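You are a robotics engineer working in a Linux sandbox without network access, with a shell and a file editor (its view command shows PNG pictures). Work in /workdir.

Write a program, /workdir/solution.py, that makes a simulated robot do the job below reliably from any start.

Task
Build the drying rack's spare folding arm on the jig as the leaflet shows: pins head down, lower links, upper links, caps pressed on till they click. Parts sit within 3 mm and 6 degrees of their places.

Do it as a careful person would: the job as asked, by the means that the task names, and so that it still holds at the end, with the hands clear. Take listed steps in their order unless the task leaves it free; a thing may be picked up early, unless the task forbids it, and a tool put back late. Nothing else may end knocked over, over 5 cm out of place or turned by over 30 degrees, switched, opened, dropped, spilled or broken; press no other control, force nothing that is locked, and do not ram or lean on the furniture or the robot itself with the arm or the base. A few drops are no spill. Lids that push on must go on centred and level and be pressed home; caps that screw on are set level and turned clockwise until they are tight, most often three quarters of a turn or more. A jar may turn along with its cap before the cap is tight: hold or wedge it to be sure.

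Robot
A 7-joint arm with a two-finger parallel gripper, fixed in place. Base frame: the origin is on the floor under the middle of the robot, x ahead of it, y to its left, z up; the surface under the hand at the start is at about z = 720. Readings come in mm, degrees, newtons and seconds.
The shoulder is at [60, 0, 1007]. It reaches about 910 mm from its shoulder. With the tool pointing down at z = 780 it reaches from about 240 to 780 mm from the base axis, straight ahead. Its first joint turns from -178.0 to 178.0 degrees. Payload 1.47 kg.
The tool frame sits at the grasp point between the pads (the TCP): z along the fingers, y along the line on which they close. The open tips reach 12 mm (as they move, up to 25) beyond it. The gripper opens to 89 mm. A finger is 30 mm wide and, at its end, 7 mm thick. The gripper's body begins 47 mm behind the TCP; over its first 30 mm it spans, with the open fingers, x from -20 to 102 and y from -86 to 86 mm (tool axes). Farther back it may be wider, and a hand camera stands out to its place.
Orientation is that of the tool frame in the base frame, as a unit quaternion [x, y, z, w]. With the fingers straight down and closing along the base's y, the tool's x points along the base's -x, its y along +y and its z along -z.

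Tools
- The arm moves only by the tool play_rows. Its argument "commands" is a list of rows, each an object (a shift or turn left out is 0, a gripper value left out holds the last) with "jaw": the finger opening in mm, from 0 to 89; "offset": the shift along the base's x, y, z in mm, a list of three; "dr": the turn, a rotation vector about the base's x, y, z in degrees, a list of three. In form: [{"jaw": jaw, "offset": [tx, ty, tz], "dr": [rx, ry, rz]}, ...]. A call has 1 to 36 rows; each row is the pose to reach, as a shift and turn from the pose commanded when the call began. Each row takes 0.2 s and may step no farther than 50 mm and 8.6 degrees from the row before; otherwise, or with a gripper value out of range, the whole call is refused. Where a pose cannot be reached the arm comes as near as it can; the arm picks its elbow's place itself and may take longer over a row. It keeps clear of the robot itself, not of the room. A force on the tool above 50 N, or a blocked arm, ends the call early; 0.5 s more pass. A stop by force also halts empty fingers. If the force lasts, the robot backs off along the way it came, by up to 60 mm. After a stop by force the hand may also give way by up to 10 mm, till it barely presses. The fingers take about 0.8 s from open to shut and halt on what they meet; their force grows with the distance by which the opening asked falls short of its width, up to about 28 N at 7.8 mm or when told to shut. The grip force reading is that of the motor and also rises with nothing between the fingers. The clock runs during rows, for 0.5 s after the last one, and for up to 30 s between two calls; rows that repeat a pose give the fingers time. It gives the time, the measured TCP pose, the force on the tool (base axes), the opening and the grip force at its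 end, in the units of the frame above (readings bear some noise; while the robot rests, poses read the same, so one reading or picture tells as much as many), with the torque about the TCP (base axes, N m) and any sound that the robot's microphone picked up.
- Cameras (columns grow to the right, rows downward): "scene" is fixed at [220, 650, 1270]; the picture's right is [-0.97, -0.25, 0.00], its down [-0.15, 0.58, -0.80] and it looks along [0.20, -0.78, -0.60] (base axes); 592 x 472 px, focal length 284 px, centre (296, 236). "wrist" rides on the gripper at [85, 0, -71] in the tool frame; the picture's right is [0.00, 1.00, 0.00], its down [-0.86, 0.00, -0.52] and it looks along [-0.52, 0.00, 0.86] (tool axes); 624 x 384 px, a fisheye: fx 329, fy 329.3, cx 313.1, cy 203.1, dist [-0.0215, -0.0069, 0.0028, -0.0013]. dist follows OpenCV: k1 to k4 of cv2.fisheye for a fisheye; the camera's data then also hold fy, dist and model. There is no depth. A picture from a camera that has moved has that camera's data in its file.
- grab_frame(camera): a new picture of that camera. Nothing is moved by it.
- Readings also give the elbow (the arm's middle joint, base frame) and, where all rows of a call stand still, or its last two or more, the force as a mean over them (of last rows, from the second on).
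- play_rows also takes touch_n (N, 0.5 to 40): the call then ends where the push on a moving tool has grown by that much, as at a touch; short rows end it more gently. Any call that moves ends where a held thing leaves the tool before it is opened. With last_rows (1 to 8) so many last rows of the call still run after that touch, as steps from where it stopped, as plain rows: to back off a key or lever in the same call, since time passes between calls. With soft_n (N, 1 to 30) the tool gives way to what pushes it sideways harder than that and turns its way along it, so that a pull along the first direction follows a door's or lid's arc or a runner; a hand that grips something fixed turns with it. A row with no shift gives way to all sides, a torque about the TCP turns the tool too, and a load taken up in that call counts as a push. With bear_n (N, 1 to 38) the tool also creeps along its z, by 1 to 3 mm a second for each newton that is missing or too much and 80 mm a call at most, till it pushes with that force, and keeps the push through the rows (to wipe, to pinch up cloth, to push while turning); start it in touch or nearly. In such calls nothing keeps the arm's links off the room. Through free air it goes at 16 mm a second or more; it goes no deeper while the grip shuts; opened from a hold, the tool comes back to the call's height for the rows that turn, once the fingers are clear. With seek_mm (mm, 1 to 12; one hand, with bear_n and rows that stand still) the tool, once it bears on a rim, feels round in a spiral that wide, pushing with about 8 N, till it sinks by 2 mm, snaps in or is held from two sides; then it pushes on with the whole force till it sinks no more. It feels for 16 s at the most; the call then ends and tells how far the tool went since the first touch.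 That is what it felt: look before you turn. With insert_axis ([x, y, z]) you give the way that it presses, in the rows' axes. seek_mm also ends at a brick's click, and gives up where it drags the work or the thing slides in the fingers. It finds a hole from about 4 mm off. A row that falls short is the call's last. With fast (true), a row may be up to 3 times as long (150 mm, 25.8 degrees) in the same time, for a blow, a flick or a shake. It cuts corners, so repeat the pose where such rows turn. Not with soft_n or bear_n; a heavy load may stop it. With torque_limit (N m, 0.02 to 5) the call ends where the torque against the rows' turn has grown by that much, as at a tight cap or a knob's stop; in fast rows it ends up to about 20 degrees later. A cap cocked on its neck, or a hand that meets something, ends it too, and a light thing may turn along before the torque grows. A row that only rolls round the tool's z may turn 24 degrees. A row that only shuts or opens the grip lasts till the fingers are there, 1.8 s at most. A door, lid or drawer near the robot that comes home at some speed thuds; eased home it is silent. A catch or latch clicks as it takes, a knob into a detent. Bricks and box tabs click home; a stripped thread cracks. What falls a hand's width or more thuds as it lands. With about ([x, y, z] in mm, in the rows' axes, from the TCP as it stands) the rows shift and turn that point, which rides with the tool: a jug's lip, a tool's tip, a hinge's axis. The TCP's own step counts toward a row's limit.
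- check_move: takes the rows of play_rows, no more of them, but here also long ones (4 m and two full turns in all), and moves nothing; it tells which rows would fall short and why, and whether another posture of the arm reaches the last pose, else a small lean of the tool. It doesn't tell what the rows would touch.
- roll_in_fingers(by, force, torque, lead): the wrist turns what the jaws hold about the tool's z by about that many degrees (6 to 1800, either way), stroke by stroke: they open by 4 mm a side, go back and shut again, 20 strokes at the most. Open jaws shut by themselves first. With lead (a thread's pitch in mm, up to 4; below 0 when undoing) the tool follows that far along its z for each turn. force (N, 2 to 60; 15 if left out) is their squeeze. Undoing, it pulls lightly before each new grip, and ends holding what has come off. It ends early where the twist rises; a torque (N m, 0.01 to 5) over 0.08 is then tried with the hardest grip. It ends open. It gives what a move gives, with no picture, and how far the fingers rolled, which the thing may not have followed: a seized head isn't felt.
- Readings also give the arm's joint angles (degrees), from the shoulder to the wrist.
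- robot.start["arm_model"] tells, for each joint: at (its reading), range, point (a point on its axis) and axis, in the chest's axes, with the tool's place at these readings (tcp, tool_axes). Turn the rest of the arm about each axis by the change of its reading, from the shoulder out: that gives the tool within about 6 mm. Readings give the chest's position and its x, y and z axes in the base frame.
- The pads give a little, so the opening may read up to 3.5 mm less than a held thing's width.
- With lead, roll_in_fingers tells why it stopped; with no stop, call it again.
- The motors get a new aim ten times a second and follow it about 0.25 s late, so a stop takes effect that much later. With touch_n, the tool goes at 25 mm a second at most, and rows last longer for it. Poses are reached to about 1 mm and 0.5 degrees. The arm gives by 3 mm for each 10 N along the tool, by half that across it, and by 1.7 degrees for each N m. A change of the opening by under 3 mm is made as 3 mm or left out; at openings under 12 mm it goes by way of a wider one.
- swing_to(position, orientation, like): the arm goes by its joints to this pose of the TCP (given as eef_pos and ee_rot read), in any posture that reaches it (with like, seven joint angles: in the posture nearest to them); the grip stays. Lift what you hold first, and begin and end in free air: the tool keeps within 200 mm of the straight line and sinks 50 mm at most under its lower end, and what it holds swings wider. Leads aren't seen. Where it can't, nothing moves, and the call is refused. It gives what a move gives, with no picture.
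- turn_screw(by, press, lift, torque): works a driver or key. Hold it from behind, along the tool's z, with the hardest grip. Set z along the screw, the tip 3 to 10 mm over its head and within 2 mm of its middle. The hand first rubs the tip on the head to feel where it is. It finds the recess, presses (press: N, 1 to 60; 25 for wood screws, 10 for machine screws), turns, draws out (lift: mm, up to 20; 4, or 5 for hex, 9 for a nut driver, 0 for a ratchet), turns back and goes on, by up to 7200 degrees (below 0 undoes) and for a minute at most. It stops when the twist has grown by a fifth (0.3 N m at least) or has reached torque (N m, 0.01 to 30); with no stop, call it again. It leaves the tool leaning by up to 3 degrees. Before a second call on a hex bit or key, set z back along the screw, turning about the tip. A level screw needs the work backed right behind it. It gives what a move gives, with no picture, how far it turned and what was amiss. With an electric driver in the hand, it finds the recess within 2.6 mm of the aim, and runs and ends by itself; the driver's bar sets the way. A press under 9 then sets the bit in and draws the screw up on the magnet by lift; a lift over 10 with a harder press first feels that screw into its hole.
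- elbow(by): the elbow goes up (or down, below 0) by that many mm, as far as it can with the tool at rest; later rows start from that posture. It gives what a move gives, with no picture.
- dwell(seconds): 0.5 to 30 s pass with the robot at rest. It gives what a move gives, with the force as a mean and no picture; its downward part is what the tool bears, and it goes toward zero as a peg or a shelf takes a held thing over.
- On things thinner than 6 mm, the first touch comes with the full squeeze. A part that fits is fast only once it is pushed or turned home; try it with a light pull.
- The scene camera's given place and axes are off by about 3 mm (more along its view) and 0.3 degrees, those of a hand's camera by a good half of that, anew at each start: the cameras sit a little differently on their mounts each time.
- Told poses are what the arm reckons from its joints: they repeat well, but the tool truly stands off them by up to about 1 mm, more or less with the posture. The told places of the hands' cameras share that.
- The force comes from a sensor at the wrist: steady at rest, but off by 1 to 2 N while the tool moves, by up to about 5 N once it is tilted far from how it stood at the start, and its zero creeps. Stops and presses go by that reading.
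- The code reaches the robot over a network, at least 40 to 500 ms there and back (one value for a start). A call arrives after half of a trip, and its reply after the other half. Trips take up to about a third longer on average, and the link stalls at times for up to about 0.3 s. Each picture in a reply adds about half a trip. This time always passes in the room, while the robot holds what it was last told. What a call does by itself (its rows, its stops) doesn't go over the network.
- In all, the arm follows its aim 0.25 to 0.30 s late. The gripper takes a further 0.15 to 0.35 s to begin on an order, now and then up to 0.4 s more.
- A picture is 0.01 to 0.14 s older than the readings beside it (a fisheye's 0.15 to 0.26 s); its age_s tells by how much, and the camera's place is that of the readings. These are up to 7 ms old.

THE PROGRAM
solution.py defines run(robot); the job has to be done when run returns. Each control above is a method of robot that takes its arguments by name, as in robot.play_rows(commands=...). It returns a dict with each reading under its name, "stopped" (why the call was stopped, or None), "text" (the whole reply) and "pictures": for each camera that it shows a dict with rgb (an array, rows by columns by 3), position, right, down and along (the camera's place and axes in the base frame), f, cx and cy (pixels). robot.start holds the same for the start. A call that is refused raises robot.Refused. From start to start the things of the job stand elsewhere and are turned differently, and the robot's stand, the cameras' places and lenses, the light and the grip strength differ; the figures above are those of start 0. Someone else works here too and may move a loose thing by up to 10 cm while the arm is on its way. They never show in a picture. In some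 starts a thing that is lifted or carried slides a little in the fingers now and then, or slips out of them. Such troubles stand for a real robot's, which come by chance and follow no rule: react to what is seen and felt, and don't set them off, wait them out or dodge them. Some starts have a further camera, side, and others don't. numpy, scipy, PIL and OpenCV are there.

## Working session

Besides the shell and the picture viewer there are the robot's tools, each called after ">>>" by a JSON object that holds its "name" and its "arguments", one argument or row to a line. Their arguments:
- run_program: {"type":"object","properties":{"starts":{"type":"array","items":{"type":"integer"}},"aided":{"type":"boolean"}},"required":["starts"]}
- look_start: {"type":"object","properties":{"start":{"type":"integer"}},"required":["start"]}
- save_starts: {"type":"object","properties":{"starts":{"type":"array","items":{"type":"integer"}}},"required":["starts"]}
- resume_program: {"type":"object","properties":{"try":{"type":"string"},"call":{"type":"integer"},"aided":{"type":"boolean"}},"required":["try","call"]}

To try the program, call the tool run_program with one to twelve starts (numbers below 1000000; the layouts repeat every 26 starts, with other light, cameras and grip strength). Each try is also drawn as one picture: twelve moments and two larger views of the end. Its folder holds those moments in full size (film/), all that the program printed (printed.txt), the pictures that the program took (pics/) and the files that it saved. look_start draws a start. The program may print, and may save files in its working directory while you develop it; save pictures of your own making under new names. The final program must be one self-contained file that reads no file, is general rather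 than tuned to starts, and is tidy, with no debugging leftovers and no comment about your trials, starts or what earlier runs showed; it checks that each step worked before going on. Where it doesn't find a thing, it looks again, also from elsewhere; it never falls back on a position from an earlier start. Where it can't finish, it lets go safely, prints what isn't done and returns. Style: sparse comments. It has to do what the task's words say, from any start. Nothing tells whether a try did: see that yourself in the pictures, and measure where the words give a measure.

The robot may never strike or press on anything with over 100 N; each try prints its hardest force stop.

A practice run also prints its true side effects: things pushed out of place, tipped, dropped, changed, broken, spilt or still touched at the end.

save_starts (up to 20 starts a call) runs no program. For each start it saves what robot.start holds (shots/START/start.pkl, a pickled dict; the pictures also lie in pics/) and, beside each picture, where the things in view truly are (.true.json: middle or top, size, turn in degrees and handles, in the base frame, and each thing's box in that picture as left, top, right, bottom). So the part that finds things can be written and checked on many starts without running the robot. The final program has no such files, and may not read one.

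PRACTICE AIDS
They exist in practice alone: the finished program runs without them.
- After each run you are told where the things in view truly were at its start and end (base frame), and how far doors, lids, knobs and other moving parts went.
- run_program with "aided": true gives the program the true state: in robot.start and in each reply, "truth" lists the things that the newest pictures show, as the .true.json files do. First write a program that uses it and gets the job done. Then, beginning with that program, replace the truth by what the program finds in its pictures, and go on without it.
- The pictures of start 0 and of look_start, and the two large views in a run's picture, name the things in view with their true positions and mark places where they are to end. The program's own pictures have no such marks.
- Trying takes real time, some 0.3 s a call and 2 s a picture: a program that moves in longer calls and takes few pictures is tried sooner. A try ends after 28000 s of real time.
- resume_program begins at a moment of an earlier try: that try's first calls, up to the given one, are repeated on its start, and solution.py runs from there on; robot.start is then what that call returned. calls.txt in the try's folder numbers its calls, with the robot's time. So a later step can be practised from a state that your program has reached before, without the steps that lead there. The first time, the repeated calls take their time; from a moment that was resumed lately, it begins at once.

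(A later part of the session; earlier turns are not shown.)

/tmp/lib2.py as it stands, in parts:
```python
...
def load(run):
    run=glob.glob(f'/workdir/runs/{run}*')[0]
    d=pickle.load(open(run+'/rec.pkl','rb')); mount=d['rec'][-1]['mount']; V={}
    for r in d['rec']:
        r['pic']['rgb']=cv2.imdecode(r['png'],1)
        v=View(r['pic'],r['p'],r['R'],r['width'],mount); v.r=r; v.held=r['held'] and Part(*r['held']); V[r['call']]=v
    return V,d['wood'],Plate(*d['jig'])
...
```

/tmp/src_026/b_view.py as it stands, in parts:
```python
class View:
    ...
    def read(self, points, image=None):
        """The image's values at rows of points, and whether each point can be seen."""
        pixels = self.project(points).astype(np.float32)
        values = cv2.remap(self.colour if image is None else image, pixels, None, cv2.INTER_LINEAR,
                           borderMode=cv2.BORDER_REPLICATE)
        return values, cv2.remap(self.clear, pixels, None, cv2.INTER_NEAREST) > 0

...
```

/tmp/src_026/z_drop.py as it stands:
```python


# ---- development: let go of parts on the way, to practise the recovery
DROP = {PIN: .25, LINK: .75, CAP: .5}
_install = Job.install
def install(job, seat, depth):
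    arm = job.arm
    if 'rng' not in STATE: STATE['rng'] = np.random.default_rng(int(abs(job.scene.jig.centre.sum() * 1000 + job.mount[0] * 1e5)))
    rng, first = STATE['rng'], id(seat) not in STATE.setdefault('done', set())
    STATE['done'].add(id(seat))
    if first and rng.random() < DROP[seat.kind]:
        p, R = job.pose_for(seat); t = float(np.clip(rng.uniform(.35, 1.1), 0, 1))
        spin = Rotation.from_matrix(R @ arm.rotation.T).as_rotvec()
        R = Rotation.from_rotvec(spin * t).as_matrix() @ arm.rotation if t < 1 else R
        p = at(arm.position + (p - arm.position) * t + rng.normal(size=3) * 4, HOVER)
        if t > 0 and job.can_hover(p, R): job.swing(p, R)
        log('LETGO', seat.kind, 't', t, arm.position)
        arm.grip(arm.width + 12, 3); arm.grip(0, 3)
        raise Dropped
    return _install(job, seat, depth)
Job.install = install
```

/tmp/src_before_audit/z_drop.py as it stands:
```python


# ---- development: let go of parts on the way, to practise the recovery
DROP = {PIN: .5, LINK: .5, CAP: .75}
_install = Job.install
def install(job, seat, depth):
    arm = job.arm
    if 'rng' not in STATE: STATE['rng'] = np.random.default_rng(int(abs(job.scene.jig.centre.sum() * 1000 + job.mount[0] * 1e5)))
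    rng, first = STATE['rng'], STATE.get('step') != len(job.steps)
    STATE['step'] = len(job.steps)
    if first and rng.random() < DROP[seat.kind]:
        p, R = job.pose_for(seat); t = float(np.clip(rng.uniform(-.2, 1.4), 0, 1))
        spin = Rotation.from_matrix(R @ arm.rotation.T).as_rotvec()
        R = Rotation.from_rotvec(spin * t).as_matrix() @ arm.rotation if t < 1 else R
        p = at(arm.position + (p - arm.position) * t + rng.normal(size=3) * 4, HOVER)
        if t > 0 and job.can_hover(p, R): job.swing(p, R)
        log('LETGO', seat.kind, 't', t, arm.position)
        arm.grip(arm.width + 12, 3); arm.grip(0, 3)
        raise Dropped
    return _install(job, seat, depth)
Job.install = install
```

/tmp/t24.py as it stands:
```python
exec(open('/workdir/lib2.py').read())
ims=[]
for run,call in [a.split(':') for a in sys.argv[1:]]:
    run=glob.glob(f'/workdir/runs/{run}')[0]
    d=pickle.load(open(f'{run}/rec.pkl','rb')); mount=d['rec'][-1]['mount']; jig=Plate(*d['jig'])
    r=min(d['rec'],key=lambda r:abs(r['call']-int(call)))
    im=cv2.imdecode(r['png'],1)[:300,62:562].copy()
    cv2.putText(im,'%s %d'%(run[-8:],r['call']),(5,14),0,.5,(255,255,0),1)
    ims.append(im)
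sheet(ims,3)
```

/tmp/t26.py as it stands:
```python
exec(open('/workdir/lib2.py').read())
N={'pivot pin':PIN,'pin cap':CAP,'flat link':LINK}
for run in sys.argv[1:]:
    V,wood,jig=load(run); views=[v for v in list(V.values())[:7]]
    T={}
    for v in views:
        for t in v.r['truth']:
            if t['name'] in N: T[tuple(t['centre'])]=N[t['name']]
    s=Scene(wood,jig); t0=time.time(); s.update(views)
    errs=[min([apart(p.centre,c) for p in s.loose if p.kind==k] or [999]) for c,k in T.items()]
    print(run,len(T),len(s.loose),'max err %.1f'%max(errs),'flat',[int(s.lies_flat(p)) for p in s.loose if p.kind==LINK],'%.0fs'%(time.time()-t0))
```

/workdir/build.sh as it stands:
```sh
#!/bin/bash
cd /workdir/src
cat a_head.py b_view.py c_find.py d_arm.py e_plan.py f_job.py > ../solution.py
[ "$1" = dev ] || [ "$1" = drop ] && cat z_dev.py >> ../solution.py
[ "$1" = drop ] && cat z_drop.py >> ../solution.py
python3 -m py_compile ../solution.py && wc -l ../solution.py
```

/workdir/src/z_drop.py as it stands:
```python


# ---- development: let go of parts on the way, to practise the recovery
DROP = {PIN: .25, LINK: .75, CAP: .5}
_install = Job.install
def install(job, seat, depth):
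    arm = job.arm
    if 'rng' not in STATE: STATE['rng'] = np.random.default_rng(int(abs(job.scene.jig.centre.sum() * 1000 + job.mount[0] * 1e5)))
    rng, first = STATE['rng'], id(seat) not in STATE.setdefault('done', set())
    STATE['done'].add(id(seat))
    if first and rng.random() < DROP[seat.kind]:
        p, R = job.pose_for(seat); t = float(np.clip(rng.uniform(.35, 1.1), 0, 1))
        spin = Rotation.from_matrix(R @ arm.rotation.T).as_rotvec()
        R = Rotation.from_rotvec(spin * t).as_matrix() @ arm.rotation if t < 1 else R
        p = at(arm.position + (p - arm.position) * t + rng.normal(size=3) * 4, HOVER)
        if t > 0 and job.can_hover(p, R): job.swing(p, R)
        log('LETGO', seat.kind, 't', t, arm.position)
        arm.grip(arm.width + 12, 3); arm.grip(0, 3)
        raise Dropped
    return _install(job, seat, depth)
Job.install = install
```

```bash
cd /workdir && export OMP_NUM_THREADS=1 && time python3 /tmp/t26.py $(ls runs | grep -E "^02[234]_") 2>&1 | tail -30
```

```text
022_start15 12 12 max err 2.9 flat [1, 1, 1, 1] 10s
022_start16 12 12 max err 1.7 flat [1, 1, 1, 1] 8s
022_start21 12 12 max err 1.9 flat [1, 1, 1, 1] 7s
022_start6 12 12 max err 2.2 flat [1, 1, 1, 1] 9s
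023_start53 12 12 max err 2.3 flat [1, 1, 1, 1] 9s
023_start56 12 12 max err 2.0 flat [1, 1, 1, 1] 9s
023_start60 12 12 max err 2.7 flat [1, 1, 1, 1] 8s
023_start61 12 12 max err 2.8 flat [1, 1, 1, 0] 8s
023_start64 12 12 max err 3.4 flat [1, 1, 1, 1] 9s
023_start65 12 12 max err 2.1 flat [1, 1, 1, 1] 8s
023_start72 12 12 max err 3.4 flat [1, 1, 1, 1] 8s
023_start76 12 12 max err 2.0 flat [1, 1, 1, 1] 9s
024_start55 12 12 max err 1.7 flat [1, 1, 1, 1] 7s
024_start57 12 12 max err 2.0 flat [1, 1, 1, 1] 8s
024_start59 12 12 max err 7.6 flat [1, 1, 1, 1] 8s
024_start62 12 12 max err 2.2 flat [1, 1, 1, 0] 10s
024_start63 12 12 max err 1.1 flat [1, 1, 1, 1] 10s
024_start66 12 12 max err 3.8 flat [1, 1, 1, 1] 8s
024_start69 12 12 max err 1.3 flat [1, 1, 1, 1] 8s
024_start70 12 12 max err 1.8 flat [1, 1, 1, 1] 9s
024_start71 12 12 max err 3.3 flat [1, 1, 1, 1] 8s
024_start74 12 12 max err 2.1 flat [1, 1, 1, 1] 10s
024_start75 12 12 max err 5.6 flat [1, 1, 1, 1] 8s
024_start77 12 12 max err 2.1 flat [1, 1, 1, 1] 8s
real	3m56.917s
user	3m35.058s
sys	0m2.546s
```

```bash
cd /workdir && ./build.sh drop
```

```text
1598 ../solution.py
```

>>> {"name": "run_program", "arguments": {
  "starts": [78,79,83,89],
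  "aided": true
}}

```text
start 78: the program ran to its end; ended at 979 s after 556 calls; force stops 0; side effects: none; picture: runs/027_start78/film.png
truly, at the start (base frame, mm): pivot pin middle [477.0, 273.0, 742.0], turned 90.0 degrees; pivot pin middle [529.0, 203.0, 742.0], turned 11.0 degrees; pivot pin middle [371.0, -247.0, 733.0], turned 127.0 degrees; pivot pin middle [529.0, -210.0, 742.0], turned 78.0 degrees; flat link middle [591.0, 312.0, 743.0], turned -95.0 degrees; flat link middle [578.0, -275.0, 743.0], turned -90.0 degrees; flat link middle [646.0, 307.0, 743.0], turned -95.0 degrees; flat link middle [633.0, -275.0, 743.0], turned -90.0 degrees; pin cap middle [447.0, 330.0, 727.0], turned -22.0 degrees; pin cap middle [555.0, 360.0, 736.0], turned 127.0 degrees; pin cap middle [527.0, -351.0, 736.0], turned -136.0 degrees; pin cap middle [463.0, -266.0, 736.0], turned 15.0 degrees; blue parts board middle [558.0, -275.0, 730.0], turned -90.0 degrees; link jig middle [538.0, 20.0, 736.0], turned -90.0 degrees
truly, at the end (base frame, mm): flat link middle [539.0, -40.0, 754.0], turned -48.0 degrees; flat link middle [539.0, 80.0, 754.0], turned -48.0 degrees; flat link middle [539.0, -40.0, 759.0], turned -132.0 degrees; flat link middle [538.0, 80.0, 759.0], turned -132.0 degrees; pin cap middle [539.0, -40.0, 770.0], turned -22.0 degrees; pin cap middle [539.0, 80.0, 770.0], turned 85.0 degrees; pin cap middle [483.0, 20.0, 770.0], turned -120.0 degrees; pin cap middle [594.0, 20.0, 770.0], turned 46.0 degrees; link jig middle [538.0, 20.0, 736.0], turned -90.0 degrees; blue parts board middle [558.0, -275.0, 730.0], turned -90.0 degrees; green parts board middle [572.0, 314.0, 730.0], turned -95.0 degrees
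calls 556 robot s 978.5 real s 1221 {'aside': 2, 'survey': 1, 'review': 4, 'GONE': 0, 'NOGRASP': 0, 'DRAG': 0, 'LETGO': 5, 'DROPPED': 0, 'install link False': 0}

start 79: the program ran to its end; ended at 1409 s after 714 calls; force stops 0; side effects: none; picture: runs/027_start79/film.png
truly, at the start (base frame, mm): pivot pin middle [604.0, 141.0, 733.0], turned -179.0 degrees; pivot pin middle [446.0, 148.0, 733.0], turned -174.0 degrees; pivot pin middle [496.0, -414.0, 742.0], turned 20.0 degrees; pivot pin middle [445.0, -217.0, 733.0], turned -7.0 degrees; flat link middle [578.0, 265.0, 743.0], turned -90.0 degrees; flat link middle [578.0, -325.0, 743.0], turned -90.0 degrees; flat link middle [633.0, 265.0, 743.0], turned -90.0 degrees; flat link middle [633.0, -325.0, 743.0], turned -90.0 degrees; pin cap middle [445.0, 231.0, 727.0], turned 127.0 degrees; pin cap middle [483.0, 300.0, 736.0], turned -5.0 degrees; pin cap middle [430.0, -298.0, 727.0], turned -164.0 degrees; pin cap middle [388.0, -345.0, 727.0], turned 167.0 degrees; blue parts board middle [558.0, -325.0, 730.0], turned -90.0 degrees; link jig middle [538.0, -30.0, 736.0], turned -90.0 degrees
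truly, at the end (base frame, mm): pivot pin middle [538.0, 30.0, 759.0], turned 102.0 degrees; pivot pin middle [538.0, -90.0, 759.0], turned 174.0 degrees; pivot pin middle [483.0, -30.0, 759.0], turned -18.0 degrees; pivot pin middle [593.0, -30.0, 759.0], turned 4.0 degrees; flat link middle [538.0, -90.0, 754.0], turned -48.0 degrees; flat link middle [539.0, 30.0, 754.0], turned -48.0 degrees; flat link middle [544.0, -106.0, 767.0], turned -131.0 degrees; flat link middle [539.0, 30.0, 759.0], turned -133.0 degrees; pin cap middle [445.0, 231.0, 727.0], turned 127.0 degrees; pin cap middle [483.0, 300.0, 736.0], turned -5.0 degrees; pin cap middle [430.0, -298.0, 727.0], turned -164.0 degrees; pin cap middle [388.0, -345.0, 727.0], turned 167.0 degrees; link jig middle [538.0, -30.0, 736.0], turned -90.0 degrees; green parts board middle [558.0, 265.0, 730.0], turned -90.0 degrees; blue parts board middle [558.0, -325.0, 730.0], turned -90.0 degrees
Not done: upper link 2, cap 1, cap 2, cap 3, cap 4 (a part or the jig is nowhere to be seen).
calls 714 robot s 1409.0 real s 1222 {'aside': 4, 'survey': 9, 'review': 12, 'GONE': 2, 'NOGRASP': 0, 'DRAG': 0, 'LETGO': 3, 'DROPPED': 0, 'install link False': 0}

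start 83: the program ran to its end; ended at 1366 s after 734 calls; force stops 0; side effects: none; picture: runs/027_start83/film.png
truly, at the start (base frame, mm): pivot pin middle [557.0, 292.0, 742.0], turned 63.0 degrees; pivot pin middle [495.0, 170.0, 733.0], turned 39.0 degrees; pivot pin middle [566.0, -402.0, 742.0], turned 32.0 degrees; pivot pin middle [653.0, -217.0, 742.0], turned -5.0 degrees; flat link middle [628.0, 265.0, 743.0], turned -90.0 degrees; flat link middle [628.0, -329.0, 743.0], turned -90.0 degrees; flat link middle [683.0, 265.0, 743.0], turned -90.0 degrees; flat link middle [683.0, -329.0, 743.0], turned -90.0 degrees; pin cap middle [518.0, 245.0, 736.0], turned 153.0 degrees; pin cap middle [521.0, 348.0, 736.0], turned 139.0 degrees; pin cap middle [419.0, -330.0, 727.0], turned 87.0 degrees; pin cap middle [515.0, -318.0, 736.0], turned 124.0 degrees; blue parts board middle [608.0, -329.0, 730.0], turned -90.0 degrees; link jig middle [588.0, -30.0, 736.0], turned -90.0 degrees
truly, at the end (base frame, mm): flat link middle [589.0, 30.0, 754.0], turned -47.0 degrees; flat link middle [588.0, 30.0, 759.0], turned -132.0 degrees; flat link middle [588.0, -90.0, 754.0], turned -47.0 degrees; flat link middle [589.0, -90.0, 759.0], turned -132.0 degrees; pin cap middle [589.0, 30.0, 770.0], turned 119.0 degrees; pin cap middle [589.0, -90.0, 770.0], turned 109.0 degrees; pin cap middle [533.0, -30.0, 770.0], turned 127.0 degrees; pin cap middle [644.0, -30.0, 770.0], turned 155.0 degrees; link jig middle [588.0, -30.0, 736.0], turned -90.0 degrees; green parts board middle [608.0, 265.0, 730.0], turned -90.0 degrees; blue parts board middle [608.0, -329.0, 730.0], turned -90.0 degrees
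calls 733 robot s 1366.0 real s 1464 {'aside': 5, 'survey': 1, 'review': 11, 'GONE': 0, 'NOGRASP': 0, 'DRAG': 0, 'LETGO': 8, 'DROPPED': 0, 'install link False': 0}

start 89: the program ran to its end; ended at 1181 s after 678 calls; force stops 0; side effects: none; picture: runs/027_start89/film.png
truly, at the start (base frame, mm): pivot pin middle [446.0, 276.0, 733.0], turned -158.0 degrees; pivot pin middle [667.0, 195.0, 733.0], turned -62.0 degrees; pivot pin middle [334.0, -330.0, 733.0], turned -72.0 degrees; pivot pin middle [668.0, -203.0, 733.0], turned 110.0 degrees; flat link middle [578.0, 265.0, 743.0], turned -90.0 degrees; flat link middle [569.0, -346.0, 743.0], turned -88.0 degrees; flat link middle [633.0, 265.0, 743.0], turned -90.0 degrees; flat link middle [624.0, -344.0, 743.0], turned -88.0 degrees; pin cap middle [461.0, 224.0, 736.0], turned 106.0 degrees; pin cap middle [673.0, 250.0, 727.0], turned 162.0 degrees; pin cap middle [534.0, -399.0, 736.0], turned -154.0 degrees; pin cap middle [491.0, -412.0, 736.0], turned -32.0 degrees; link jig middle [538.0, -30.0, 736.0], turned -90.0 degrees; blue parts board middle [549.0, -346.0, 730.0], turned -88.0 degrees
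truly, at the end (base frame, mm): flat link middle [538.0, 30.0, 754.0], turned -48.0 degrees; flat link middle [538.0, -90.0, 759.0], turned -133.0 degrees; flat link middle [538.0, -90.0, 754.0], turned -48.0 degrees; flat link middle [538.0, 30.0, 759.0], turned -133.0 degrees; pin cap middle [593.0, -30.0, 770.0], turned 64.0 degrees; pin cap middle [538.0, -90.0, 770.0], turned -19.0 degrees; pin cap middle [539.0, 30.0, 770.0], turned -86.0 degrees; pin cap middle [483.0, -30.0, 770.0], turned -153.0 degrees; link jig middle [538.0, -30.0, 736.0], turned -90.0 degrees; green parts board middle [558.0, 265.0, 730.0], turned -90.0 degrees; blue parts board middle [549.0, -346.0, 730.0], turned -88.0 degrees
379   held link true-prior [-0.8  0.5  0.3] after [-0.8  0.5  0.3] tilt 180
calls 678 robot s 1181.4 real s 1230 {'aside': 4, 'survey': 1, 'review': 9, 'GONE': 0, 'NOGRASP': 1, 'DRAG': 1, 'LETGO': 7, 'DROPPED': 0, 'install link False': 0}
```

```bash
cd /workdir; grep -vE "^[0-9]+     (pin|cap)|  jig " runs/027_start79/log.txt | cut -c1-170 | sed -n '/^2[5-9][0-9] /,$p' | head -90; grep -B3 -A8 DRAG runs/027_start89/log.txt | cut -c1-170
```

```text
251   lower 745.43 short 4.77 F [-0.6  0.3 -0.1]
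260 inspect pin [354.9 -40.7 733. ] t0 y0 s0.62 (err [ 0.9 -0.7  0. ] T0) cost 0/0 yaw 90 z 755.0 open 26 ready
263   lower 755.00 short -0.10 F [0.  0.2 0. ]
266   take pin 8.20 [-0.2  0.  21.9]
269   held pin true-prior [-0.3 -0.3  0.4] after [-0.3 -0.3  0.4] tilt 0
272   lower 777.90 short 8.10 F [-0.3  0.  -0.2]
273   seek [482.8 -30.2 781. ] [-0.5 -0.2  0.8] [-1.0, 0.2, -5.4] None stopped in row 3: it sank and bears again, or
273   install pin True
281   verify pin True
287 inspect link [ 578.1 -325.5  746. ] t90 y90 s0.83 (err [ 0.1 -0.5  0.5] T0) cost 3/3 yaw -90 z 765.0 open 36 ready
290   lower 765.00 short 0.00 F [-0.2  0.1  0. ]
293   take link 20.10 [-27.3   0.   19.2]
296   held link true-prior [ 0.3 -0.2  0.1] after [ 0.3 -0.2  0.1] tilt 0
299   lower 773.20 short 2.90 F [-0.2  0.1 -0.1]
299   install link True
304   verify link True
310 inspect link [578.5 265.2 746. ] t90 y90 s0.81 (err [0.5 0.2 0.5] T0) cost 3/3 yaw 90 z 765.0 open 36 ready
313   lower 765.00 short -0.10 F [ 0.2  0.2 -0.4]
316   take link 20.10 [-27.2   0.   19.1]
317 LETGO link t 0.61 [541.9  72.3 825.4]
332 review pins [1, 1, 1, 1] missing [0, 0, 0]
332     link [ 632.8 -325.5  746. ] t90 y90 s0.73 (err [-0.2 -0.5  0.5] T0)
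332     link [633.3 265.7 746. ] t90 y90 s0.71 (err [0.3 0.7 0.5] T0)
332     link [567.6  58.8 743. ] t90 y123 s0.80 (err [ 0.6 -0.2  0.5] T0)
338 inspect link [567.5  59.3 743. ] t90 y123 s0.82 (err [0.5 0.3 0.5] T0) cost 29/4 yaw 123 z 763.8 open 36 
341   lower 763.80 short 0.10 F [ 0.2  0.1 -0.1]
344   take link 20.10 [-30.1  -0.   21. ]
344   aside link tilt -0.10 [356.    0.2 745.9]
347   lower 740.92 short 5.28 F [-0.5 -0.3 -0.5]
362 review pins [1, 1, 1, 1] missing [0, 0, 0]
362     link [ 632.8 -325.5  746. ] t90 y90 s0.73 (err [-0.2 -0.5  0.5] T0)
362     link [633.3 265.7 746. ] t90 y90 s0.71 (err [0.3 0.7 0.5] T0)
368 inspect link [356.7 -30.1 725. ] t90 y90 s0.76 (err [ 0.7 -0.1  0.5] T0) cost 0/0 yaw 90 z 745.8 open 36 ready
371   lower 745.80 short -0.60 F [-0.3  0.1 -0.4]
374   take link 20.10 [-30.1   0.   20.3]
377   held link true-prior [ 0.8 -0.3 -0.2] after [ 0.8 -0.3 -0.2] tilt 0
380   lower 774.30 short 3.00 F [-0.2  0.  -0.1]
380   install link True
385   verify link True
391 inspect link [ 633.2 -325.6  746. ] t90 y90 s0.82 (err [ 0.2 -0.6  0.5] T0) cost 3/3 yaw -90 z 765.0 open 36 ready
394   lower 765.00 short 0.40 F [ 0.1  0.  -0.2]
397   take link 20.10 [-26.8   0.   18.6]
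400   held link true-prior [0.1 0.5 0.6] after [0.1 0.5 0.6] tilt 1
403   lower 777.60 short 3.10 F [-0.2  0.   0.1]
403   install link True
408   verify link True
416 inspect link [633.6 265.1 746. ] t90 y90 s0.82 (err [0.6 0.1 0.5] T0) cost 3/3 yaw 90 z 765.0 open 36 ready
419   lower 765.00 short 0.10 F [-0.1  0.  -0.2]
422   take link 20.10 [-27.3   0.   19.4]
423 LETGO link t 1.00 [562.3 -64.5 825.2]
431   verify link False
443 review pins [1, 1, 1, 1] missing [0, 0, 0]
443     link [543.5 -85.3 736. ] t90 y48 s0.00 (err [  5.5   4.7 -20.5] T0)
446 inspect link [543.5 -85.3 736. ] t90 y48 s0.00 (err [  5.5   4.7 -20.5] T0) GONE
472 survey 3 jig [538.5 -30.2 752. ] -0.03 mount [-0.3 -0.1  0.1 -0.  -0.3 -0.2] [array([ 558.2, -326.3]), array([558.5, 265.2])]
484 review pins [1, 1, 1, 1] missing [0, 1, 0]
507 survey 4 jig [538.5 -30.2 752. ] -0.03 mount [-0.3 -0.1  0.1 -0.  -0.3 -0.2] [array([ 558.5, -325.9]), array([558.3, 265.5])]
519 review pins [1, 1, 1, 1] missing [0, 1, 0]
548 survey 5 jig [538.5 -30.2 752. ] -0.03 mount [-0.3 -0.1  0.1 -0.  -0.3 -0.2] [array([ 558.4, -326.8]), array([558.1, 265.4])]
560 review pins [1, 1, 1, 1] missing [0, 1, 0]
586 survey 6 jig [538.5 -30.2 752. ] -0.03 mount [-0.3 -0.1  0.1 -0.  -0.3 -0.2] [array([ 558.4, -326. ]), array([558.4, 265.4])]
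598 review pins [1, 1, 1, 1] missing [0, 1, 0]
621 survey 7 jig [538.5 -30.2 752. ] -0.03 mount [-0.3 -0.1  0.1 -0.  -0.3 -0.2] [array([ 558.4, -325.9]), array([558.2, 265.6])]
633 review pins [1, 1, 1, 1] missing [0, 1, 0]
662 survey 8 jig [538.5 -30.2 752. ] -0.03 mount [-0.3 -0.1  0.1 -0.  -0.3 -0.2] [array([ 558.2, -326.7]), array([558.4, 265.4])]
674 review pins [1, 1, 1, 1] missing [0, 1, 0]
700 survey 9 jig [538.5 -30.2 752. ] -0.03 mount [-0.3 -0.1  0.1 -0.  -0.3 -0.2] [array([ 558.4, -326.3]), array([558.3, 265.2])]
712 review pins [1, 1, 1, 1] missing [0, 1, 0]
468     cap [539.6 -14.4 745. ] t0 y0 s0.60 (err [-0.4  0.6  0. ] T0)
474 inspect cap [539.6 -14.1 745. ] t0 y0 s0.63 (err [-0.4  0.9  0. ] T0) NOGRASP
478   lower 773.00 short 3.30 F [-1.1  0.6  3.3]
482   DRAG cap [540.3 -32.6 745. ] t0 y0 s0.63 (err [  0.3 -17.6   0. ] T0)
488 inspect cap [540.  -30.6 745. ] t0 y0 s0.62 (err [-0.   1.4  0. ] T0) cost 27/0 yaw 310 z 766.0 open 28 ready
491   lower 766.00 short -0.10 F [-0.3  0.5  0.6]
494   take cap 18.90 [-0.4  0.  21.1]
497   held cap true-prior [ 0.3  1.8 -0.5] after [ 0.3  1.8 -0.5] tilt 0
497   jig [ 0.8 -0.1] -0.1 1
500   lower 788.10 short 3.40 F [-0.5  0.3  0.6]
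506   push [539.2  31.7 790. ] clicks 2 peak 22.20
506   install cap True
```

```bash
cd /workdir && export OMP_NUM_THREADS=1 && python3 /tmp/t24.py 027_start79:428 027_start79:431 027_start79:434 027_start79:437 027_start79:440 027_start79:443; python3 - <<'E'
exec(open('/workdir/lib2.py').read())
V,wood,jig=load('027_start79')
for c in V:
    if 420<c<450 or c in (484,519,712): print(c,[(t['centre'],t.get('tilt'),t.get('turn')) for t in V[c].r['truth'] if t['name']=='flat link' and t['centre'][1]<0])
E
```

```text
428 [([538.0, -90.0, 754.0], 0, None), ([544.0, -106.0, 767.0], 90, None)]
431 [([538.0, -90.0, 754.0], 0, None), ([544.0, -106.0, 767.0], 90, None)]
434 [([538.0, -90.0, 754.0], 0, None), ([544.0, -106.0, 767.0], 90, None)]
437 [([538.0, -90.0, 754.0], 0, None), ([544.0, -106.0, 767.0], 90, None)]
440 [([538.0, -90.0, 754.0], 0, None), ([544.0, -106.0, 767.0], 90, None)]
443 [([538.0, -90.0, 754.0], 0, None), ([544.0, -106.0, 767.0], 90, None)]
446 [([538.0, -90.0, 754.0], 0, None), ([544.0, -106.0, 767.0], 90, None)]
484 [([538.0, -90.0, 754.0], 0, None), ([544.0, -106.0, 767.0], 90, None)]
519 [([538.0, -90.0, 754.0], 0, None), ([544.0, -106.0, 767.0], 90, None)]
712 [([538.0, -90.0, 754.0], 0, None), ([544.0, -106.0, 767.0], 90, None)]
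```

View /workdir/v/m.png

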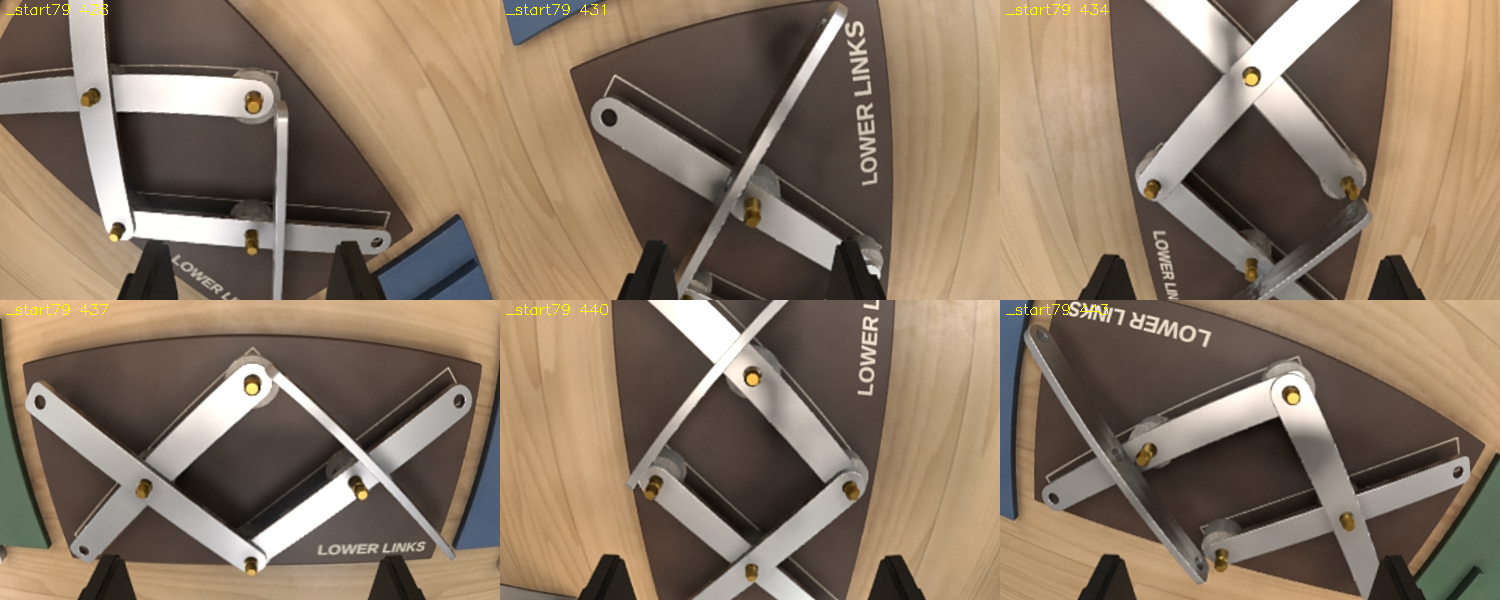

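```bash
cd /workdir && sed -i 's/^DROP = .*/DROP = {PIN: .4, LINK: 0, CAP: 1}/; s/rng.uniform(.35, 1.1)/rng.uniform(.5, 1.05)/' src/z_drop.py && ./build.sh drop
```

```text
1598 ../solution.py
```

>>> {"name": "run_program", "arguments": {
  "starts": [81,95,84,88,92,98],
  "aided": true
}}

```text
start 81: the program ran to its end; ended at 1155 s after 682 calls; force stops 0; side effects: none; picture: runs/028_start81/film.png
truly, at the start (base frame, mm): pivot pin middle [556.0, 437.0, 742.0], turned -121.0 degrees; pivot pin middle [446.0, 243.0, 733.0], turned 100.0 degrees; pivot pin middle [307.0, -248.0, 733.0], turned -91.0 degrees; pivot pin middle [538.0, -402.0, 733.0], turned -46.0 degrees; flat link middle [600.0, 324.0, 743.0], turned -100.0 degrees; flat link middle [578.0, -275.0, 743.0], turned -90.0 degrees; flat link middle [655.0, 314.0, 743.0], turned -100.0 degrees; flat link middle [633.0, -275.0, 743.0], turned -90.0 degrees; pin cap middle [450.0, 366.0, 727.0], turned -170.0 degrees; pin cap middle [524.0, 249.0, 736.0], turned 64.0 degrees; pin cap middle [446.0, -260.0, 727.0], turned -99.0 degrees; pin cap middle [532.0, -256.0, 736.0], turned 78.0 degrees; link jig middle [538.0, 20.0, 736.0], turned -90.0 degrees; blue parts board middle [558.0, -275.0, 730.0], turned -90.0 degrees; green parts board middle [581.0, 327.0, 730.0], turned -100.0 degrees
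truly, at the end (base frame, mm): flat link middle [539.0, -40.0, 754.0], turned -48.0 degrees; flat link middle [538.0, 80.0, 754.0], turned -47.0 degrees; flat link middle [538.0, -40.0, 759.0], turned -133.0 degrees; flat link middle [539.0, 80.0, 759.0], turned -133.0 degrees; pin cap middle [539.0, -40.0, 770.0], turned -159.0 degrees; pin cap middle [538.0, 80.0, 770.0], turned 10.0 degrees; pin cap middle [483.0, 20.0, 770.0], turned -66.0 degrees; pin cap middle [593.0, 20.0, 770.0], turned 23.0 degrees; link jig middle [538.0, 20.0, 736.0], turned -90.0 degrees; blue parts board middle [558.0, -275.0, 730.0], turned -90.0 degrees; green parts board middle [581.0, 327.0, 730.0], turned -100.0 degrees
calls 682 robot s 1155.3 real s 1352 {'aside': 5, 'survey': 1, 'review': 7, 'GONE': 0, 'NOGRASP': 0, 'DRAG': 0, 'LETGO': 6, 'DROPPED': 1, 'install link False': 0}

start 95: the program ran to its end; ended at 1141 s after 650 calls; force stops 0; side effects: none; picture: runs/028_start95/film.png
truly, at the start (base frame, mm): pivot pin middle [569.0, 284.0, 742.0], turned -7.0 degrees; pivot pin middle [721.0, 139.0, 733.0], turned 2.0 degrees; pivot pin middle [394.0, -309.0, 733.0], turned -55.0 degrees; pivot pin middle [524.0, -232.0, 742.0], turned -64.0 degrees; flat link middle [628.0, 265.0, 743.0], turned -90.0 degrees; flat link middle [625.0, -317.0, 743.0], turned -93.0 degrees; flat link middle [683.0, 265.0, 743.0], turned -90.0 degrees; flat link middle [680.0, -319.0, 743.0], turned -93.0 degrees; pin cap middle [636.0, 408.0, 727.0], turned -110.0 degrees; pin cap middle [494.0, 199.0, 727.0], turned 27.0 degrees; pin cap middle [586.0, -371.0, 736.0], turned -21.0 degrees; pin cap middle [517.0, -402.0, 736.0], turned 5.0 degrees; link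 jig middle [588.0, -30.0, 736.0], turned -90.0 degrees; blue parts board middle [605.0, -316.0, 730.0], turned -93.0 degrees
truly, at the end (base frame, mm): flat link middle [588.0, -90.0, 754.0], turned -48.0 degrees; flat link middle [588.0, 30.0, 754.0], turned -48.0 degrees; flat link middle [589.0, -90.0, 759.0], turned -133.0 degrees; flat link middle [588.0, 30.0, 759.0], turned -132.0 degrees; pin cap middle [588.0, 30.0, 770.0], turned 118.0 degrees; pin cap middle [588.0, -90.0, 770.0], turned 26.0 degrees; pin cap middle [643.0, -30.0, 770.0], turned 112.0 degrees; pin cap middle [533.0, -30.0, 770.0], turned -89.0 degrees; link jig middle [588.0, -30.0, 736.0], turned -90.0 degrees; blue parts board middle [605.0, -316.0, 730.0], turned -93.0 degrees; green parts board middle [608.0, 265.0, 730.0], turned -90.0 degrees
calls 649 robot s 1141.1 real s 1290 {'aside': 3, 'survey': 1, 'review': 6, 'GONE': 0, 'NOGRASP': 4, 'DRAG': 5, 'LETGO': 5, 'DROPPED': 2, 'install link False': 0}

start 84: the program ran to its end; ended at 1184 s after 661 calls; force stops 0; side effects: none; picture: runs/028_start84/film.png
truly, at the start (base frame, mm): pivot pin middle [509.0, 227.0, 742.0], turned 0.0 degrees; pivot pin middle [547.0, 297.0, 742.0], turned -96.0 degrees; pivot pin middle [589.0, -518.0, 726.0], turned -15.0 degrees; pivot pin middle [623.0, -252.0, 733.0], turned 164.0 degrees; flat link middle [628.0, 215.0, 743.0], turned -90.0 degrees; flat link middle [628.0, -375.0, 743.0], turned -90.0 degrees; flat link middle [683.0, 215.0, 743.0], turned -90.0 degrees; flat link middle [683.0, -375.0, 743.0], turned -90.0 degrees; pin cap middle [578.0, 257.0, 736.0], turned 61.0 degrees; pin cap middle [587.0, 343.0, 727.0], turned 112.0 degrees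; pin cap middle [404.0, -408.0, 727.0], turned 135.0 degrees; pin cap middle [495.0, -377.0, 727.0], turned -145.0 degrees; green parts board middle [608.0, 215.0, 730.0], turned -90.0 degrees; link jig middle [588.0, -80.0, 736.0], turned -90.0 degrees
truly, at the end (base frame, mm): flat link middle [588.0, -140.0, 754.0], turned -47.0 degrees; flat link middle [588.0, -20.0, 754.0], turned -47.0 degrees; flat link middle [588.0, -20.0, 759.0], turned -132.0 degrees; flat link middle [589.0, -140.0, 759.0], turned -132.0 degrees; pin cap middle [588.0, -20.0, 770.0], turned 79.0 degrees; pin cap middle [588.0, -140.0, 770.0], turned -157.0 degrees; pin cap middle [643.0, -80.0, 770.0], turned -69.0 degrees; pin cap middle [533.0, -80.0, 770.0], turned 29.0 degrees; link jig middle [588.0, -80.0, 736.0], turned -90.0 degrees; blue parts board middle [608.0, -375.0, 730.0], turned -90.0 degrees; green parts board middle [608.0, 215.0, 730.0], turned -90.0 degrees
calls 661 robot s 1183.9 real s 1379 {'aside': 5, 'survey': 2, 'review': 6, 'GONE': 1, 'NOGRASP': 0, 'DRAG': 0, 'LETGO': 5, 'DROPPED': 0, 'install link False': 0}

start 88: the program ran to its end; ended at 2013 s after 1043 calls; force stops 0; side effects: none; picture: runs/028_start88/film.png
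truly, at the start (base frame, mm): pivot pin middle [475.0, 335.0, 726.0], turned 42.0 degrees; pivot pin middle [665.0, 233.0, 726.0], turned -47.0 degrees; pivot pin middle [583.0, -210.0, 742.0], turned -153.0 degrees; pivot pin middle [738.0, -212.0, 726.0], turned -94.0 degrees; flat link middle [618.0, 365.0, 743.0], turned -91.0 degrees; flat link middle [628.0, -225.0, 743.0], turned -90.0 degrees; flat link middle [673.0, 365.0, 743.0], turned -91.0 degrees; flat link middle [683.0, -225.0, 743.0], turned -90.0 degrees; pin cap middle [567.0, 358.0, 736.0], turned 74.0 degrees; pin cap middle [723.0, 262.0, 727.0], turned 98.0 degrees; pin cap middle [542.0, -192.0, 736.0], turned -95.0 degrees; pin cap middle [587.0, -337.0, 736.0], turned -169.0 degrees; link jig middle [588.0, 70.0, 736.0], turned -90.0 degrees; green parts board middle [598.0, 365.0, 730.0], turned -91.0 degrees
truly, at the end (base frame, mm): pivot pin middle [532.0, 69.0, 759.0], turned 6.0 degrees; flat link middle [588.0, 10.0, 754.0], turned -47.0 degrees; flat link middle [587.0, 130.0, 754.0], turned -47.0 degrees; flat link middle [588.0, 10.0, 759.0], turned -132.0 degrees; flat link middle [587.0, 130.0, 759.0], turned -132.0 degrees; pin cap middle [642.0, 70.0, 770.0], turned 42.0 degrees; pin cap middle [588.0, 10.0, 770.0], turned 27.0 degrees; pin cap middle [273.0, -69.0, 729.0], turned 93.0 degrees; pin cap middle [587.0, 130.0, 770.0], turned -172.0 degrees; link jig middle [587.0, 70.0, 736.0], turned -90.0 degrees; green parts board middle [598.0, 365.0, 730.0], turned -91.0 degrees; blue parts board middle [608.0, -225.0, 730.0], turned -90.0 degrees
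Not done: cap 4 (a part or the jig is nowhere to be seen).
calls 1042 robot s 2013.3 real s 2195 {'aside': 7, 'survey': 9, 'review': 11, 'GONE': 3, 'NOGRASP': 16, 'DRAG': 16, 'LETGO': 5, 'DROPPED': 1, 'install link False': 0}

start 92: the program ran to its end; ended at 1790 s after 928 calls; force stops 0; side effects: none; picture: runs/028_start92/film.png
truly, at the start (base frame, mm): pivot pin middle [505.0, 212.0, 742.0], turned -150.0 degrees; pivot pin middle [482.0, 413.0, 742.0], turned -96.0 degrees; pivot pin middle [365.0, -267.0, 733.0], turned 132.0 degrees; pivot pin middle [671.0, -275.0, 733.0], turned 123.0 degrees; flat link middle [583.0, 305.0, 743.0], turned -89.0 degrees; flat link middle [578.0, -275.0, 743.0], turned -90.0 degrees; flat link middle [638.0, 305.0, 743.0], turned -89.0 degrees; flat link middle [633.0, -275.0, 743.0], turned -90.0 degrees; pin cap middle [621.0, 444.0, 727.0], turned -174.0 degrees; pin cap middle [523.0, 449.0, 727.0], turned -114.0 degrees; pin cap middle [408.0, -238.0, 727.0], turned 98.0 degrees; pin cap middle [365.0, -317.0, 727.0], turned -10.0 degrees; link jig middle [538.0, 20.0, 736.0], turned -90.0 degrees; green parts board middle [563.0, 305.0, 730.0], turned -89.0 degrees; blue parts board middle [558.0, -275.0, 730.0], turned -90.0 degrees
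truly, at the end (base frame, mm): pivot pin middle [483.0, 20.0, 759.0], turned 35.0 degrees; flat link middle [538.0, -40.0, 754.0], turned -47.0 degrees; flat link middle [539.0, 80.0, 754.0], turned -48.0 degrees; flat link middle [538.0, -40.0, 759.0], turned -133.0 degrees; flat link middle [539.0, 80.0, 759.0], turned -133.0 degrees; pin cap middle [538.0, -40.0, 770.0], turned 112.0 degrees; pin cap middle [539.0, 80.0, 770.0], turned 114.0 degrees; pin cap middle [570.0, -3.0, 769.0], turned -35.0 degrees; pin cap middle [593.0, 20.0, 770.0], turned -23.0 degrees; link jig middle [538.0, 20.0, 736.0], turned -90.0 degrees; green parts board middle [563.0, 306.0, 730.0], turned -89.0 degrees; blue parts board middle [558.0, -275.0, 730.0], turned -90.0 degrees
Not done: cap 4 (a part or the jig is nowhere to be seen).
calls 928 robot s 1789.8 real s 2099 {'aside': 6, 'survey': 9, 'review': 11, 'GONE': 3, 'NOGRASP': 1, 'DRAG': 1, 'LETGO': 4, 'DROPPED': 0, 'install link False': 0}

start 98: the program ran to its end; ended at 1835 s after 857 calls; force stops 0; side effects: none; picture: runs/028_start98/film.png
truly, at the start (base frame, mm): pivot pin middle [493.0, 344.0, 733.0], turned -114.0 degrees; pivot pin middle [585.0, 255.0, 742.0], turned -15.0 degrees; pivot pin middle [528.0, -396.0, 733.0], turned 117.0 degrees; pivot pin middle [570.0, -170.0, 742.0], turned -165.0 degrees; flat link middle [628.0, 315.0, 743.0], turned -90.0 degrees; flat link middle [621.0, -268.0, 743.0], turned -89.0 degrees; flat link middle [683.0, 315.0, 743.0], turned -90.0 degrees; flat link middle [676.0, -268.0, 743.0], turned -89.0 degrees; pin cap middle [581.0, 444.0, 727.0], turned -57.0 degrees; pin cap middle [510.0, 282.0, 736.0], turned 173.0 degrees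; pin cap middle [487.0, -350.0, 729.0], turned -78.0 degrees; pin cap middle [413.0, -300.0, 727.0], turned 29.0 degrees; green parts board middle [608.0, 315.0, 730.0], turned -90.0 degrees; link jig middle [588.0, 20.0, 736.0], turned -90.0 degrees
truly, at the end (base frame, mm): pivot pin middle [533.0, 20.0, 759.0], turned -153.0 degrees; flat link middle [589.0, 80.0, 754.0], turned -47.0 degrees; flat link middle [589.0, -40.0, 759.0], turned -132.0 degrees; flat link middle [588.0, -40.0, 754.0], turned -48.0 degrees; flat link middle [588.0, 80.0, 759.0], turned -132.0 degrees; pin cap middle [574.0, 127.0, 747.0], turned 78.0 degrees; pin cap middle [589.0, -40.0, 770.0], turned -158.0 degrees; pin cap middle [588.0, 80.0, 770.0], turned -140.0 degrees; pin cap middle [644.0, 20.0, 770.0], turned -61.0 degrees; link jig middle [588.0, 20.0, 736.0], turned -90.0 degrees; blue parts board middle [601.0, -269.0, 730.0], turned -89.0 degrees; green parts board middle [608.0, 315.0, 730.0], turned -90.0 degrees
Not done: cap 4 (a part or the jig is nowhere to be seen).
calls 856 robot s 1834.3 real s 1740 {'aside': 3, 'survey': 9, 'review': 13, 'GONE': 2, 'NOGRASP': 1, 'DRAG': 1, 'LETGO': 5, 'DROPPED': 0, 'install link False': 0}
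```

```bash
cd /workdir; for s in 88 92 98; do echo == $s; grep -E "inspect cap|LETGO cap|DROPPED|DRAG|aside cap|review|^[0-9]+     cap|BLOCK|verify cap" runs/028_start$s/log.txt | cut -c1-135 | tail -n +5 > /tmp/l.txt; n=$(grep -n "LETGO cap" /tmp/l.txt | tail -1 | cut -d: -f1); sed -n "$((n-2)),$((n+24))p" /tmp/l.txt; done; echo == 95;  grep -B2 -A1 DRAG runs/028_start95/log.txt | cut -c1-140
```

```text
== 88
589   verify cap True
611 inspect cap [722.6 262.3 727. ] t0 y0 s0.50 (err [-0.4  0.3  0. ] T0) cost 0/0 yaw 180 z 748.0 open 34 ready
618 LETGO cap t 0.68 [625.1  88.3 824.7]
630 review pins [1, 1, 1, 1] missing [0, 0, 0]
630     cap [625.3  88.4 736. ] t0 y118 s0.00 (err [  0.3   0.4 -28. ] T0)
636 inspect cap [647.9  49.2 749.6] t45 y91 s0.36 (err [  5.9 -20.8 -20.4] T0) GONE
639 inspect cap [408.4  59.8 736. ] t0 y1 s0.00 (err [135.4 128.8   7. ] T86) GONE
668     cap [265.7 -69.7 729.4] t90 y90 s0.40 (err [-7.3 -0.7  0.4] T86)
677 review pins [1, 1, 1, 1] missing [0, 0, 1]
683 inspect cap [272.9 -68.6 729.4] t90 y-1 s0.29 (err [-0.1  0.4  0.4] T86) NOGRASP
683   DRAG cap [272.9 -68.6 729.4] t90 y-1 s0.29 (err [-0.1  0.4  0.4] T86)
689 inspect cap [272.9 -68.5 729.4] t90 y3 s0.28 (err [-0.1  0.5  0.4] T86) NOGRASP
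689   DRAG cap [272.9 -68.5 729.4] t90 y3 s0.28 (err [-0.1  0.5  0.4] T86)
695 inspect cap [272.8 -68.7 729.4] t90 y3 s0.29 (err [-0.2  0.3  0.4] T86) NOGRASP
695   DRAG cap [272.8 -68.7 729.4] t90 y3 s0.29 (err [-0.2  0.3  0.4] T86)
701 inspect cap [272.8 -68.4 729.4] t90 y5 s0.28 (err [-0.2  0.6  0.4] T86) NOGRASP
701   DRAG cap [272.8 -68.4 729.4] t90 y5 s0.28 (err [-0.2  0.6  0.4] T86)
707 inspect cap [272.8 -68.5 729.4] t90 y4 s0.28 (err [-0.2  0.5  0.4] T86) NOGRASP
707   DRAG cap [272.8 -68.5 729.4] t90 y4 s0.28 (err [-0.2  0.5  0.4] T86)
742 review pins [1, 1, 1, 1] missing [0, 0, 1]
742     cap [625.6  88.3 764. ] t0 y0 s0.41 (err [0.6 0.3 0. ] T0)
748 inspect cap [625.7  88.5 764. ] t0 y0 s0.43 (err [0.7 0.5 0. ] T0) cost 2/0 yaw 310 z 785.0 open 34 ready
774   verify cap True
820 review pins [1, 1, 1, 1] missing [0, 0, 1]
849     cap [265.8 -71.8 729.4] t90 y84 s0.38 (err [-7.2 -2.8  0.4] T86)
855 inspect cap [272.8 -68.6 729.4] t90 y1 s0.29 (err [-0.2  0.4  0.4] T86) NOGRASP
855   DRAG cap [272.8 -68.6 729.4] t90 y1 s0.29 (err [-0.2  0.4  0.4] T86)
== 92
557   aside cap tilt -25.00 [356.   50.2 747.3]
569 inspect cap [357.9  31.1 727. ] t0 y0 s0.46 (err [-0.1  0.1  0. ] T0) cost 0/0 yaw 0 z 748.0 open 34 ready
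576 LETGO cap t 0.81 [502.4 -25.5 825.4]
591 review pins [1, 1, 1, 1] missing [0, 0, 0]
591     cap [483.6 -39.3 745. ] t180 y-180 s0.51 (err [-1.4 -0.3  0. ] T180)
591     cap [502.8 -25.4 736. ] t0 y0 s0.00 (err [17.8 13.6 -9. ] T180)
597 inspect cap [484.7 -39.  745. ] t180 y-180 s0.64 (err [-0.3  0.   0. ] T180) cost 10/0 yaw 190 z 765.5 open 28 
603   aside cap tilt 71.00 [356.   46.1 747.4]
617 inspect cap [502.8 -25.4 736. ] t0 y0 s0.00 (err [-67.2 -22.4 -33. ] T0) GONE
623 inspect cap [360.3  38.  729.4] t90 y-94 s0.29 (err [-0.7  2.   0.4] T86) cost 0/0 yaw -94 z 746.9 open 34 
629   aside cap tilt 70.00 [356.   42.5 746.4]
641 inspect cap [355.6  31.7 727. ] t0 y0 s0.47 (err [-0.4  0.7  0. ] T0) cost 0/0 yaw 0 z 748.0 open 34 ready
698 review pins [1, 1, 1, 1] missing [0, 0, 1]
721     cap [ 590.  -108.   766.4] t90 y-55 s0.35 (err [ 52.  -68.   -3.6] T0)
733 review pins [1, 1, 1, 1] missing [0, 0, 1]
762     cap [568.2  -2.  769. ] t0 y0 s0.47 (err [-1.8  1.   0. ] T0)
774 review pins [1, 1, 1, 1] missing [0, 0, 1]
800     cap [569.2  -3.  769. ] t0 y0 s0.30 (err [-0.8 -0.   0. ] T0)
812 review pins [1, 1, 1, 1] missing [0, 0, 1]
835     cap [ 590.1 -108.5  766.4] t90 y-54 s0.36 (err [ 52.1 -68.5  -3.6] T0)
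847 review pins [1, 1, 1, 1] missing [0, 0, 1]
876     cap [568.1  -2.1 769. ] t0 y0 s0.46 (err [-1.9  0.9  0. ] T0)
888 review pins [1, 1, 1, 1] missing [0, 0, 1]
914     cap [569.1  -2.8 769. ] t0 y0 s0.30 (err [-0.9  0.2  0. ] T0)
926 review pins [1, 1, 1, 1] missing [0, 0, 1]
== 98
445 inspect cap [497.9  22.6 727. ] t0 y0 s0.51 (err [-0.1  0.6  0. ] T0) cost 11/0 yaw 0 z 748.0 open 34 ready
472 inspect cap [580.9 444.  727. ] t0 y0 s0.54 (err [-0.1 -0.   0. ] T0) cost 4/0 yaw 270 z 748.0 open 34 ready
479 LETGO cap t 0.74 [588.1  94.3 825.5]
494 review pins [1, 1, 1, 1] missing [0, 0, 0]
494     cap [596.9  90.5 736. ] t0 y33 s0.00 (err [  8.9  10.5 -34. ] T0)
500 inspect cap [596.9  90.5 736. ] t0 y33 s0.00 (err [  8.9  10.5 -34. ] T0) GONE
506 inspect cap [407.7  21.7 729.4] t90 y88 s0.31 (err [-0.3 -1.3  0.4] T86) cost 0/0 yaw 88 z 746.9 open 34 
512   aside cap tilt 70.00 [408.   17.1 746. ]
524 inspect cap [407.9  27.2 727. ] t0 y0 s0.45 (err [-0.1  0.2  0. ] T0) cost 0/0 yaw 0 z 748.0 open 34 ready
573     cap [573.5 127.7 747.4] t90 y-13 s0.36 (err [-0.5  0.7  0.4] T90)
585 review pins [1, 1, 1, 1] missing [0, 0, 1]
611     cap [573.8 128.  745. ] t0 y0 s0.38 (err [-0.2  1.  -2. ] T90)
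623 review pins [1, 1, 1, 1] missing [0, 0, 1]
646     cap [573.8 126.2 745. ] t0 y0 s0.49 (err [-0.2 -0.8 -2. ] T90)
658 review pins [1, 1, 1, 1] missing [0, 0, 0]
661 inspect cap [ 708.4 -209.5  729.4] t90 y84 s0.19 (err [ 119.4 -169.5  -40.6] T0) GONE
690     cap [573.9 128.5 745. ] t0 y0 s0.37 (err [-0.1  1.5 -2. ] T90)
702 review pins [1, 1, 1, 1] missing [0, 0, 1]
728     cap [573.9 127.9 745. ] t0 y0 s0.37 (err [-0.1  0.9 -2. ] T90)
740 review pins [1, 1, 1, 1] missing [0, 0, 1]
763     cap [573.9 126.4 745. ] t0 y0 s0.49 (err [-0.1 -0.6 -2. ] T90)
775 review pins [1, 1, 1, 1] missing [0, 0, 1]
804     cap [574.1 128.8 745. ] t0 y0 s0.37 (err [ 0.1  1.8 -2. ] T90)
816 review pins [1, 1, 1, 1] missing [0, 0, 1]
842     cap [574.2 128.1 745. ] t0 y0 s0.38 (err [ 0.2  1.1 -2. ] T90)
854 review pins [1, 1, 1, 1] missing [0, 0, 1]
== 95
429 inspect cap [586.8  -3.7 745. ] t0 y0 s0.48 (err [-0.2  0.3  0. ] T0) NOGRASP
433   lower 773.00 short 3.80 F [-0.4 -0.7  0.1]
437   DRAG cap [587.8 -23.7 745. ] t0 y0 s0.48 (err [  0.8 -19.7   0. ] T0)
443 inspect cap [587.  -14.7 745. ] t0 y0 s0.64 (err [-0.   0.3  0. ] T0) NOGRASP
447   lower 773.00 short 4.00 F [-0.6 -0.6 -0.3]
451   DRAG cap [587.7 -33.9 745. ] t0 y0 s0.64 (err [  0.7 -18.9   0. ] T0)
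457 inspect cap [587.2 -31.4 745. ] t0 y0 s0.59 (err [-0.8 -0.4  0. ] T0) cost 36/0 yaw 50 z 766.0 open 28 ready
461   lower 773.00 short 3.90 F [-0.4 -0.3 -0.2]
465   DRAG cap [587.3 -12.1 745. ] t0 y0 s0.59 (err [-0.7 18.9  0. ] T0)
471 inspect cap [635.8 408.1 727. ] t180 y-180 s0.51 (err [-0.2  0.1  0. ] T180) cost 13/0 yaw 270 z 747.5 open 34 
--
566 inspect cap [587.6 -14.3 745. ] t0 y0 s0.63 (err [-0.4  0.7  0. ] T0) NOGRASP
570   lower 773.00 short 3.80 F [-0.4 -0.6  0.6]
574   DRAG cap [588.2 -33.8 745. ] t0 y0 s0.63 (err [  0.2 -18.8   0. ] T0)
580 inspect cap [550.8  32.3 745. ] t0 y0 s0.55 (err [-0.2  0.3  0. ] T0) NOGRASP
584   lower 773.00 short 3.70 F [-0.1 -0.2  0.3]
588   DRAG cap [531.2  32.5 745. ] t0 y0 s0.55 (err [-19.8   0.5   0. ] T0)
594 inspect cap [534.4  32.4 745. ] t0 y0 s0.61 (err [-0.6  0.4  0. ] T0) cost 11/0 yaw 0 z 766.0 open 28 ready
```

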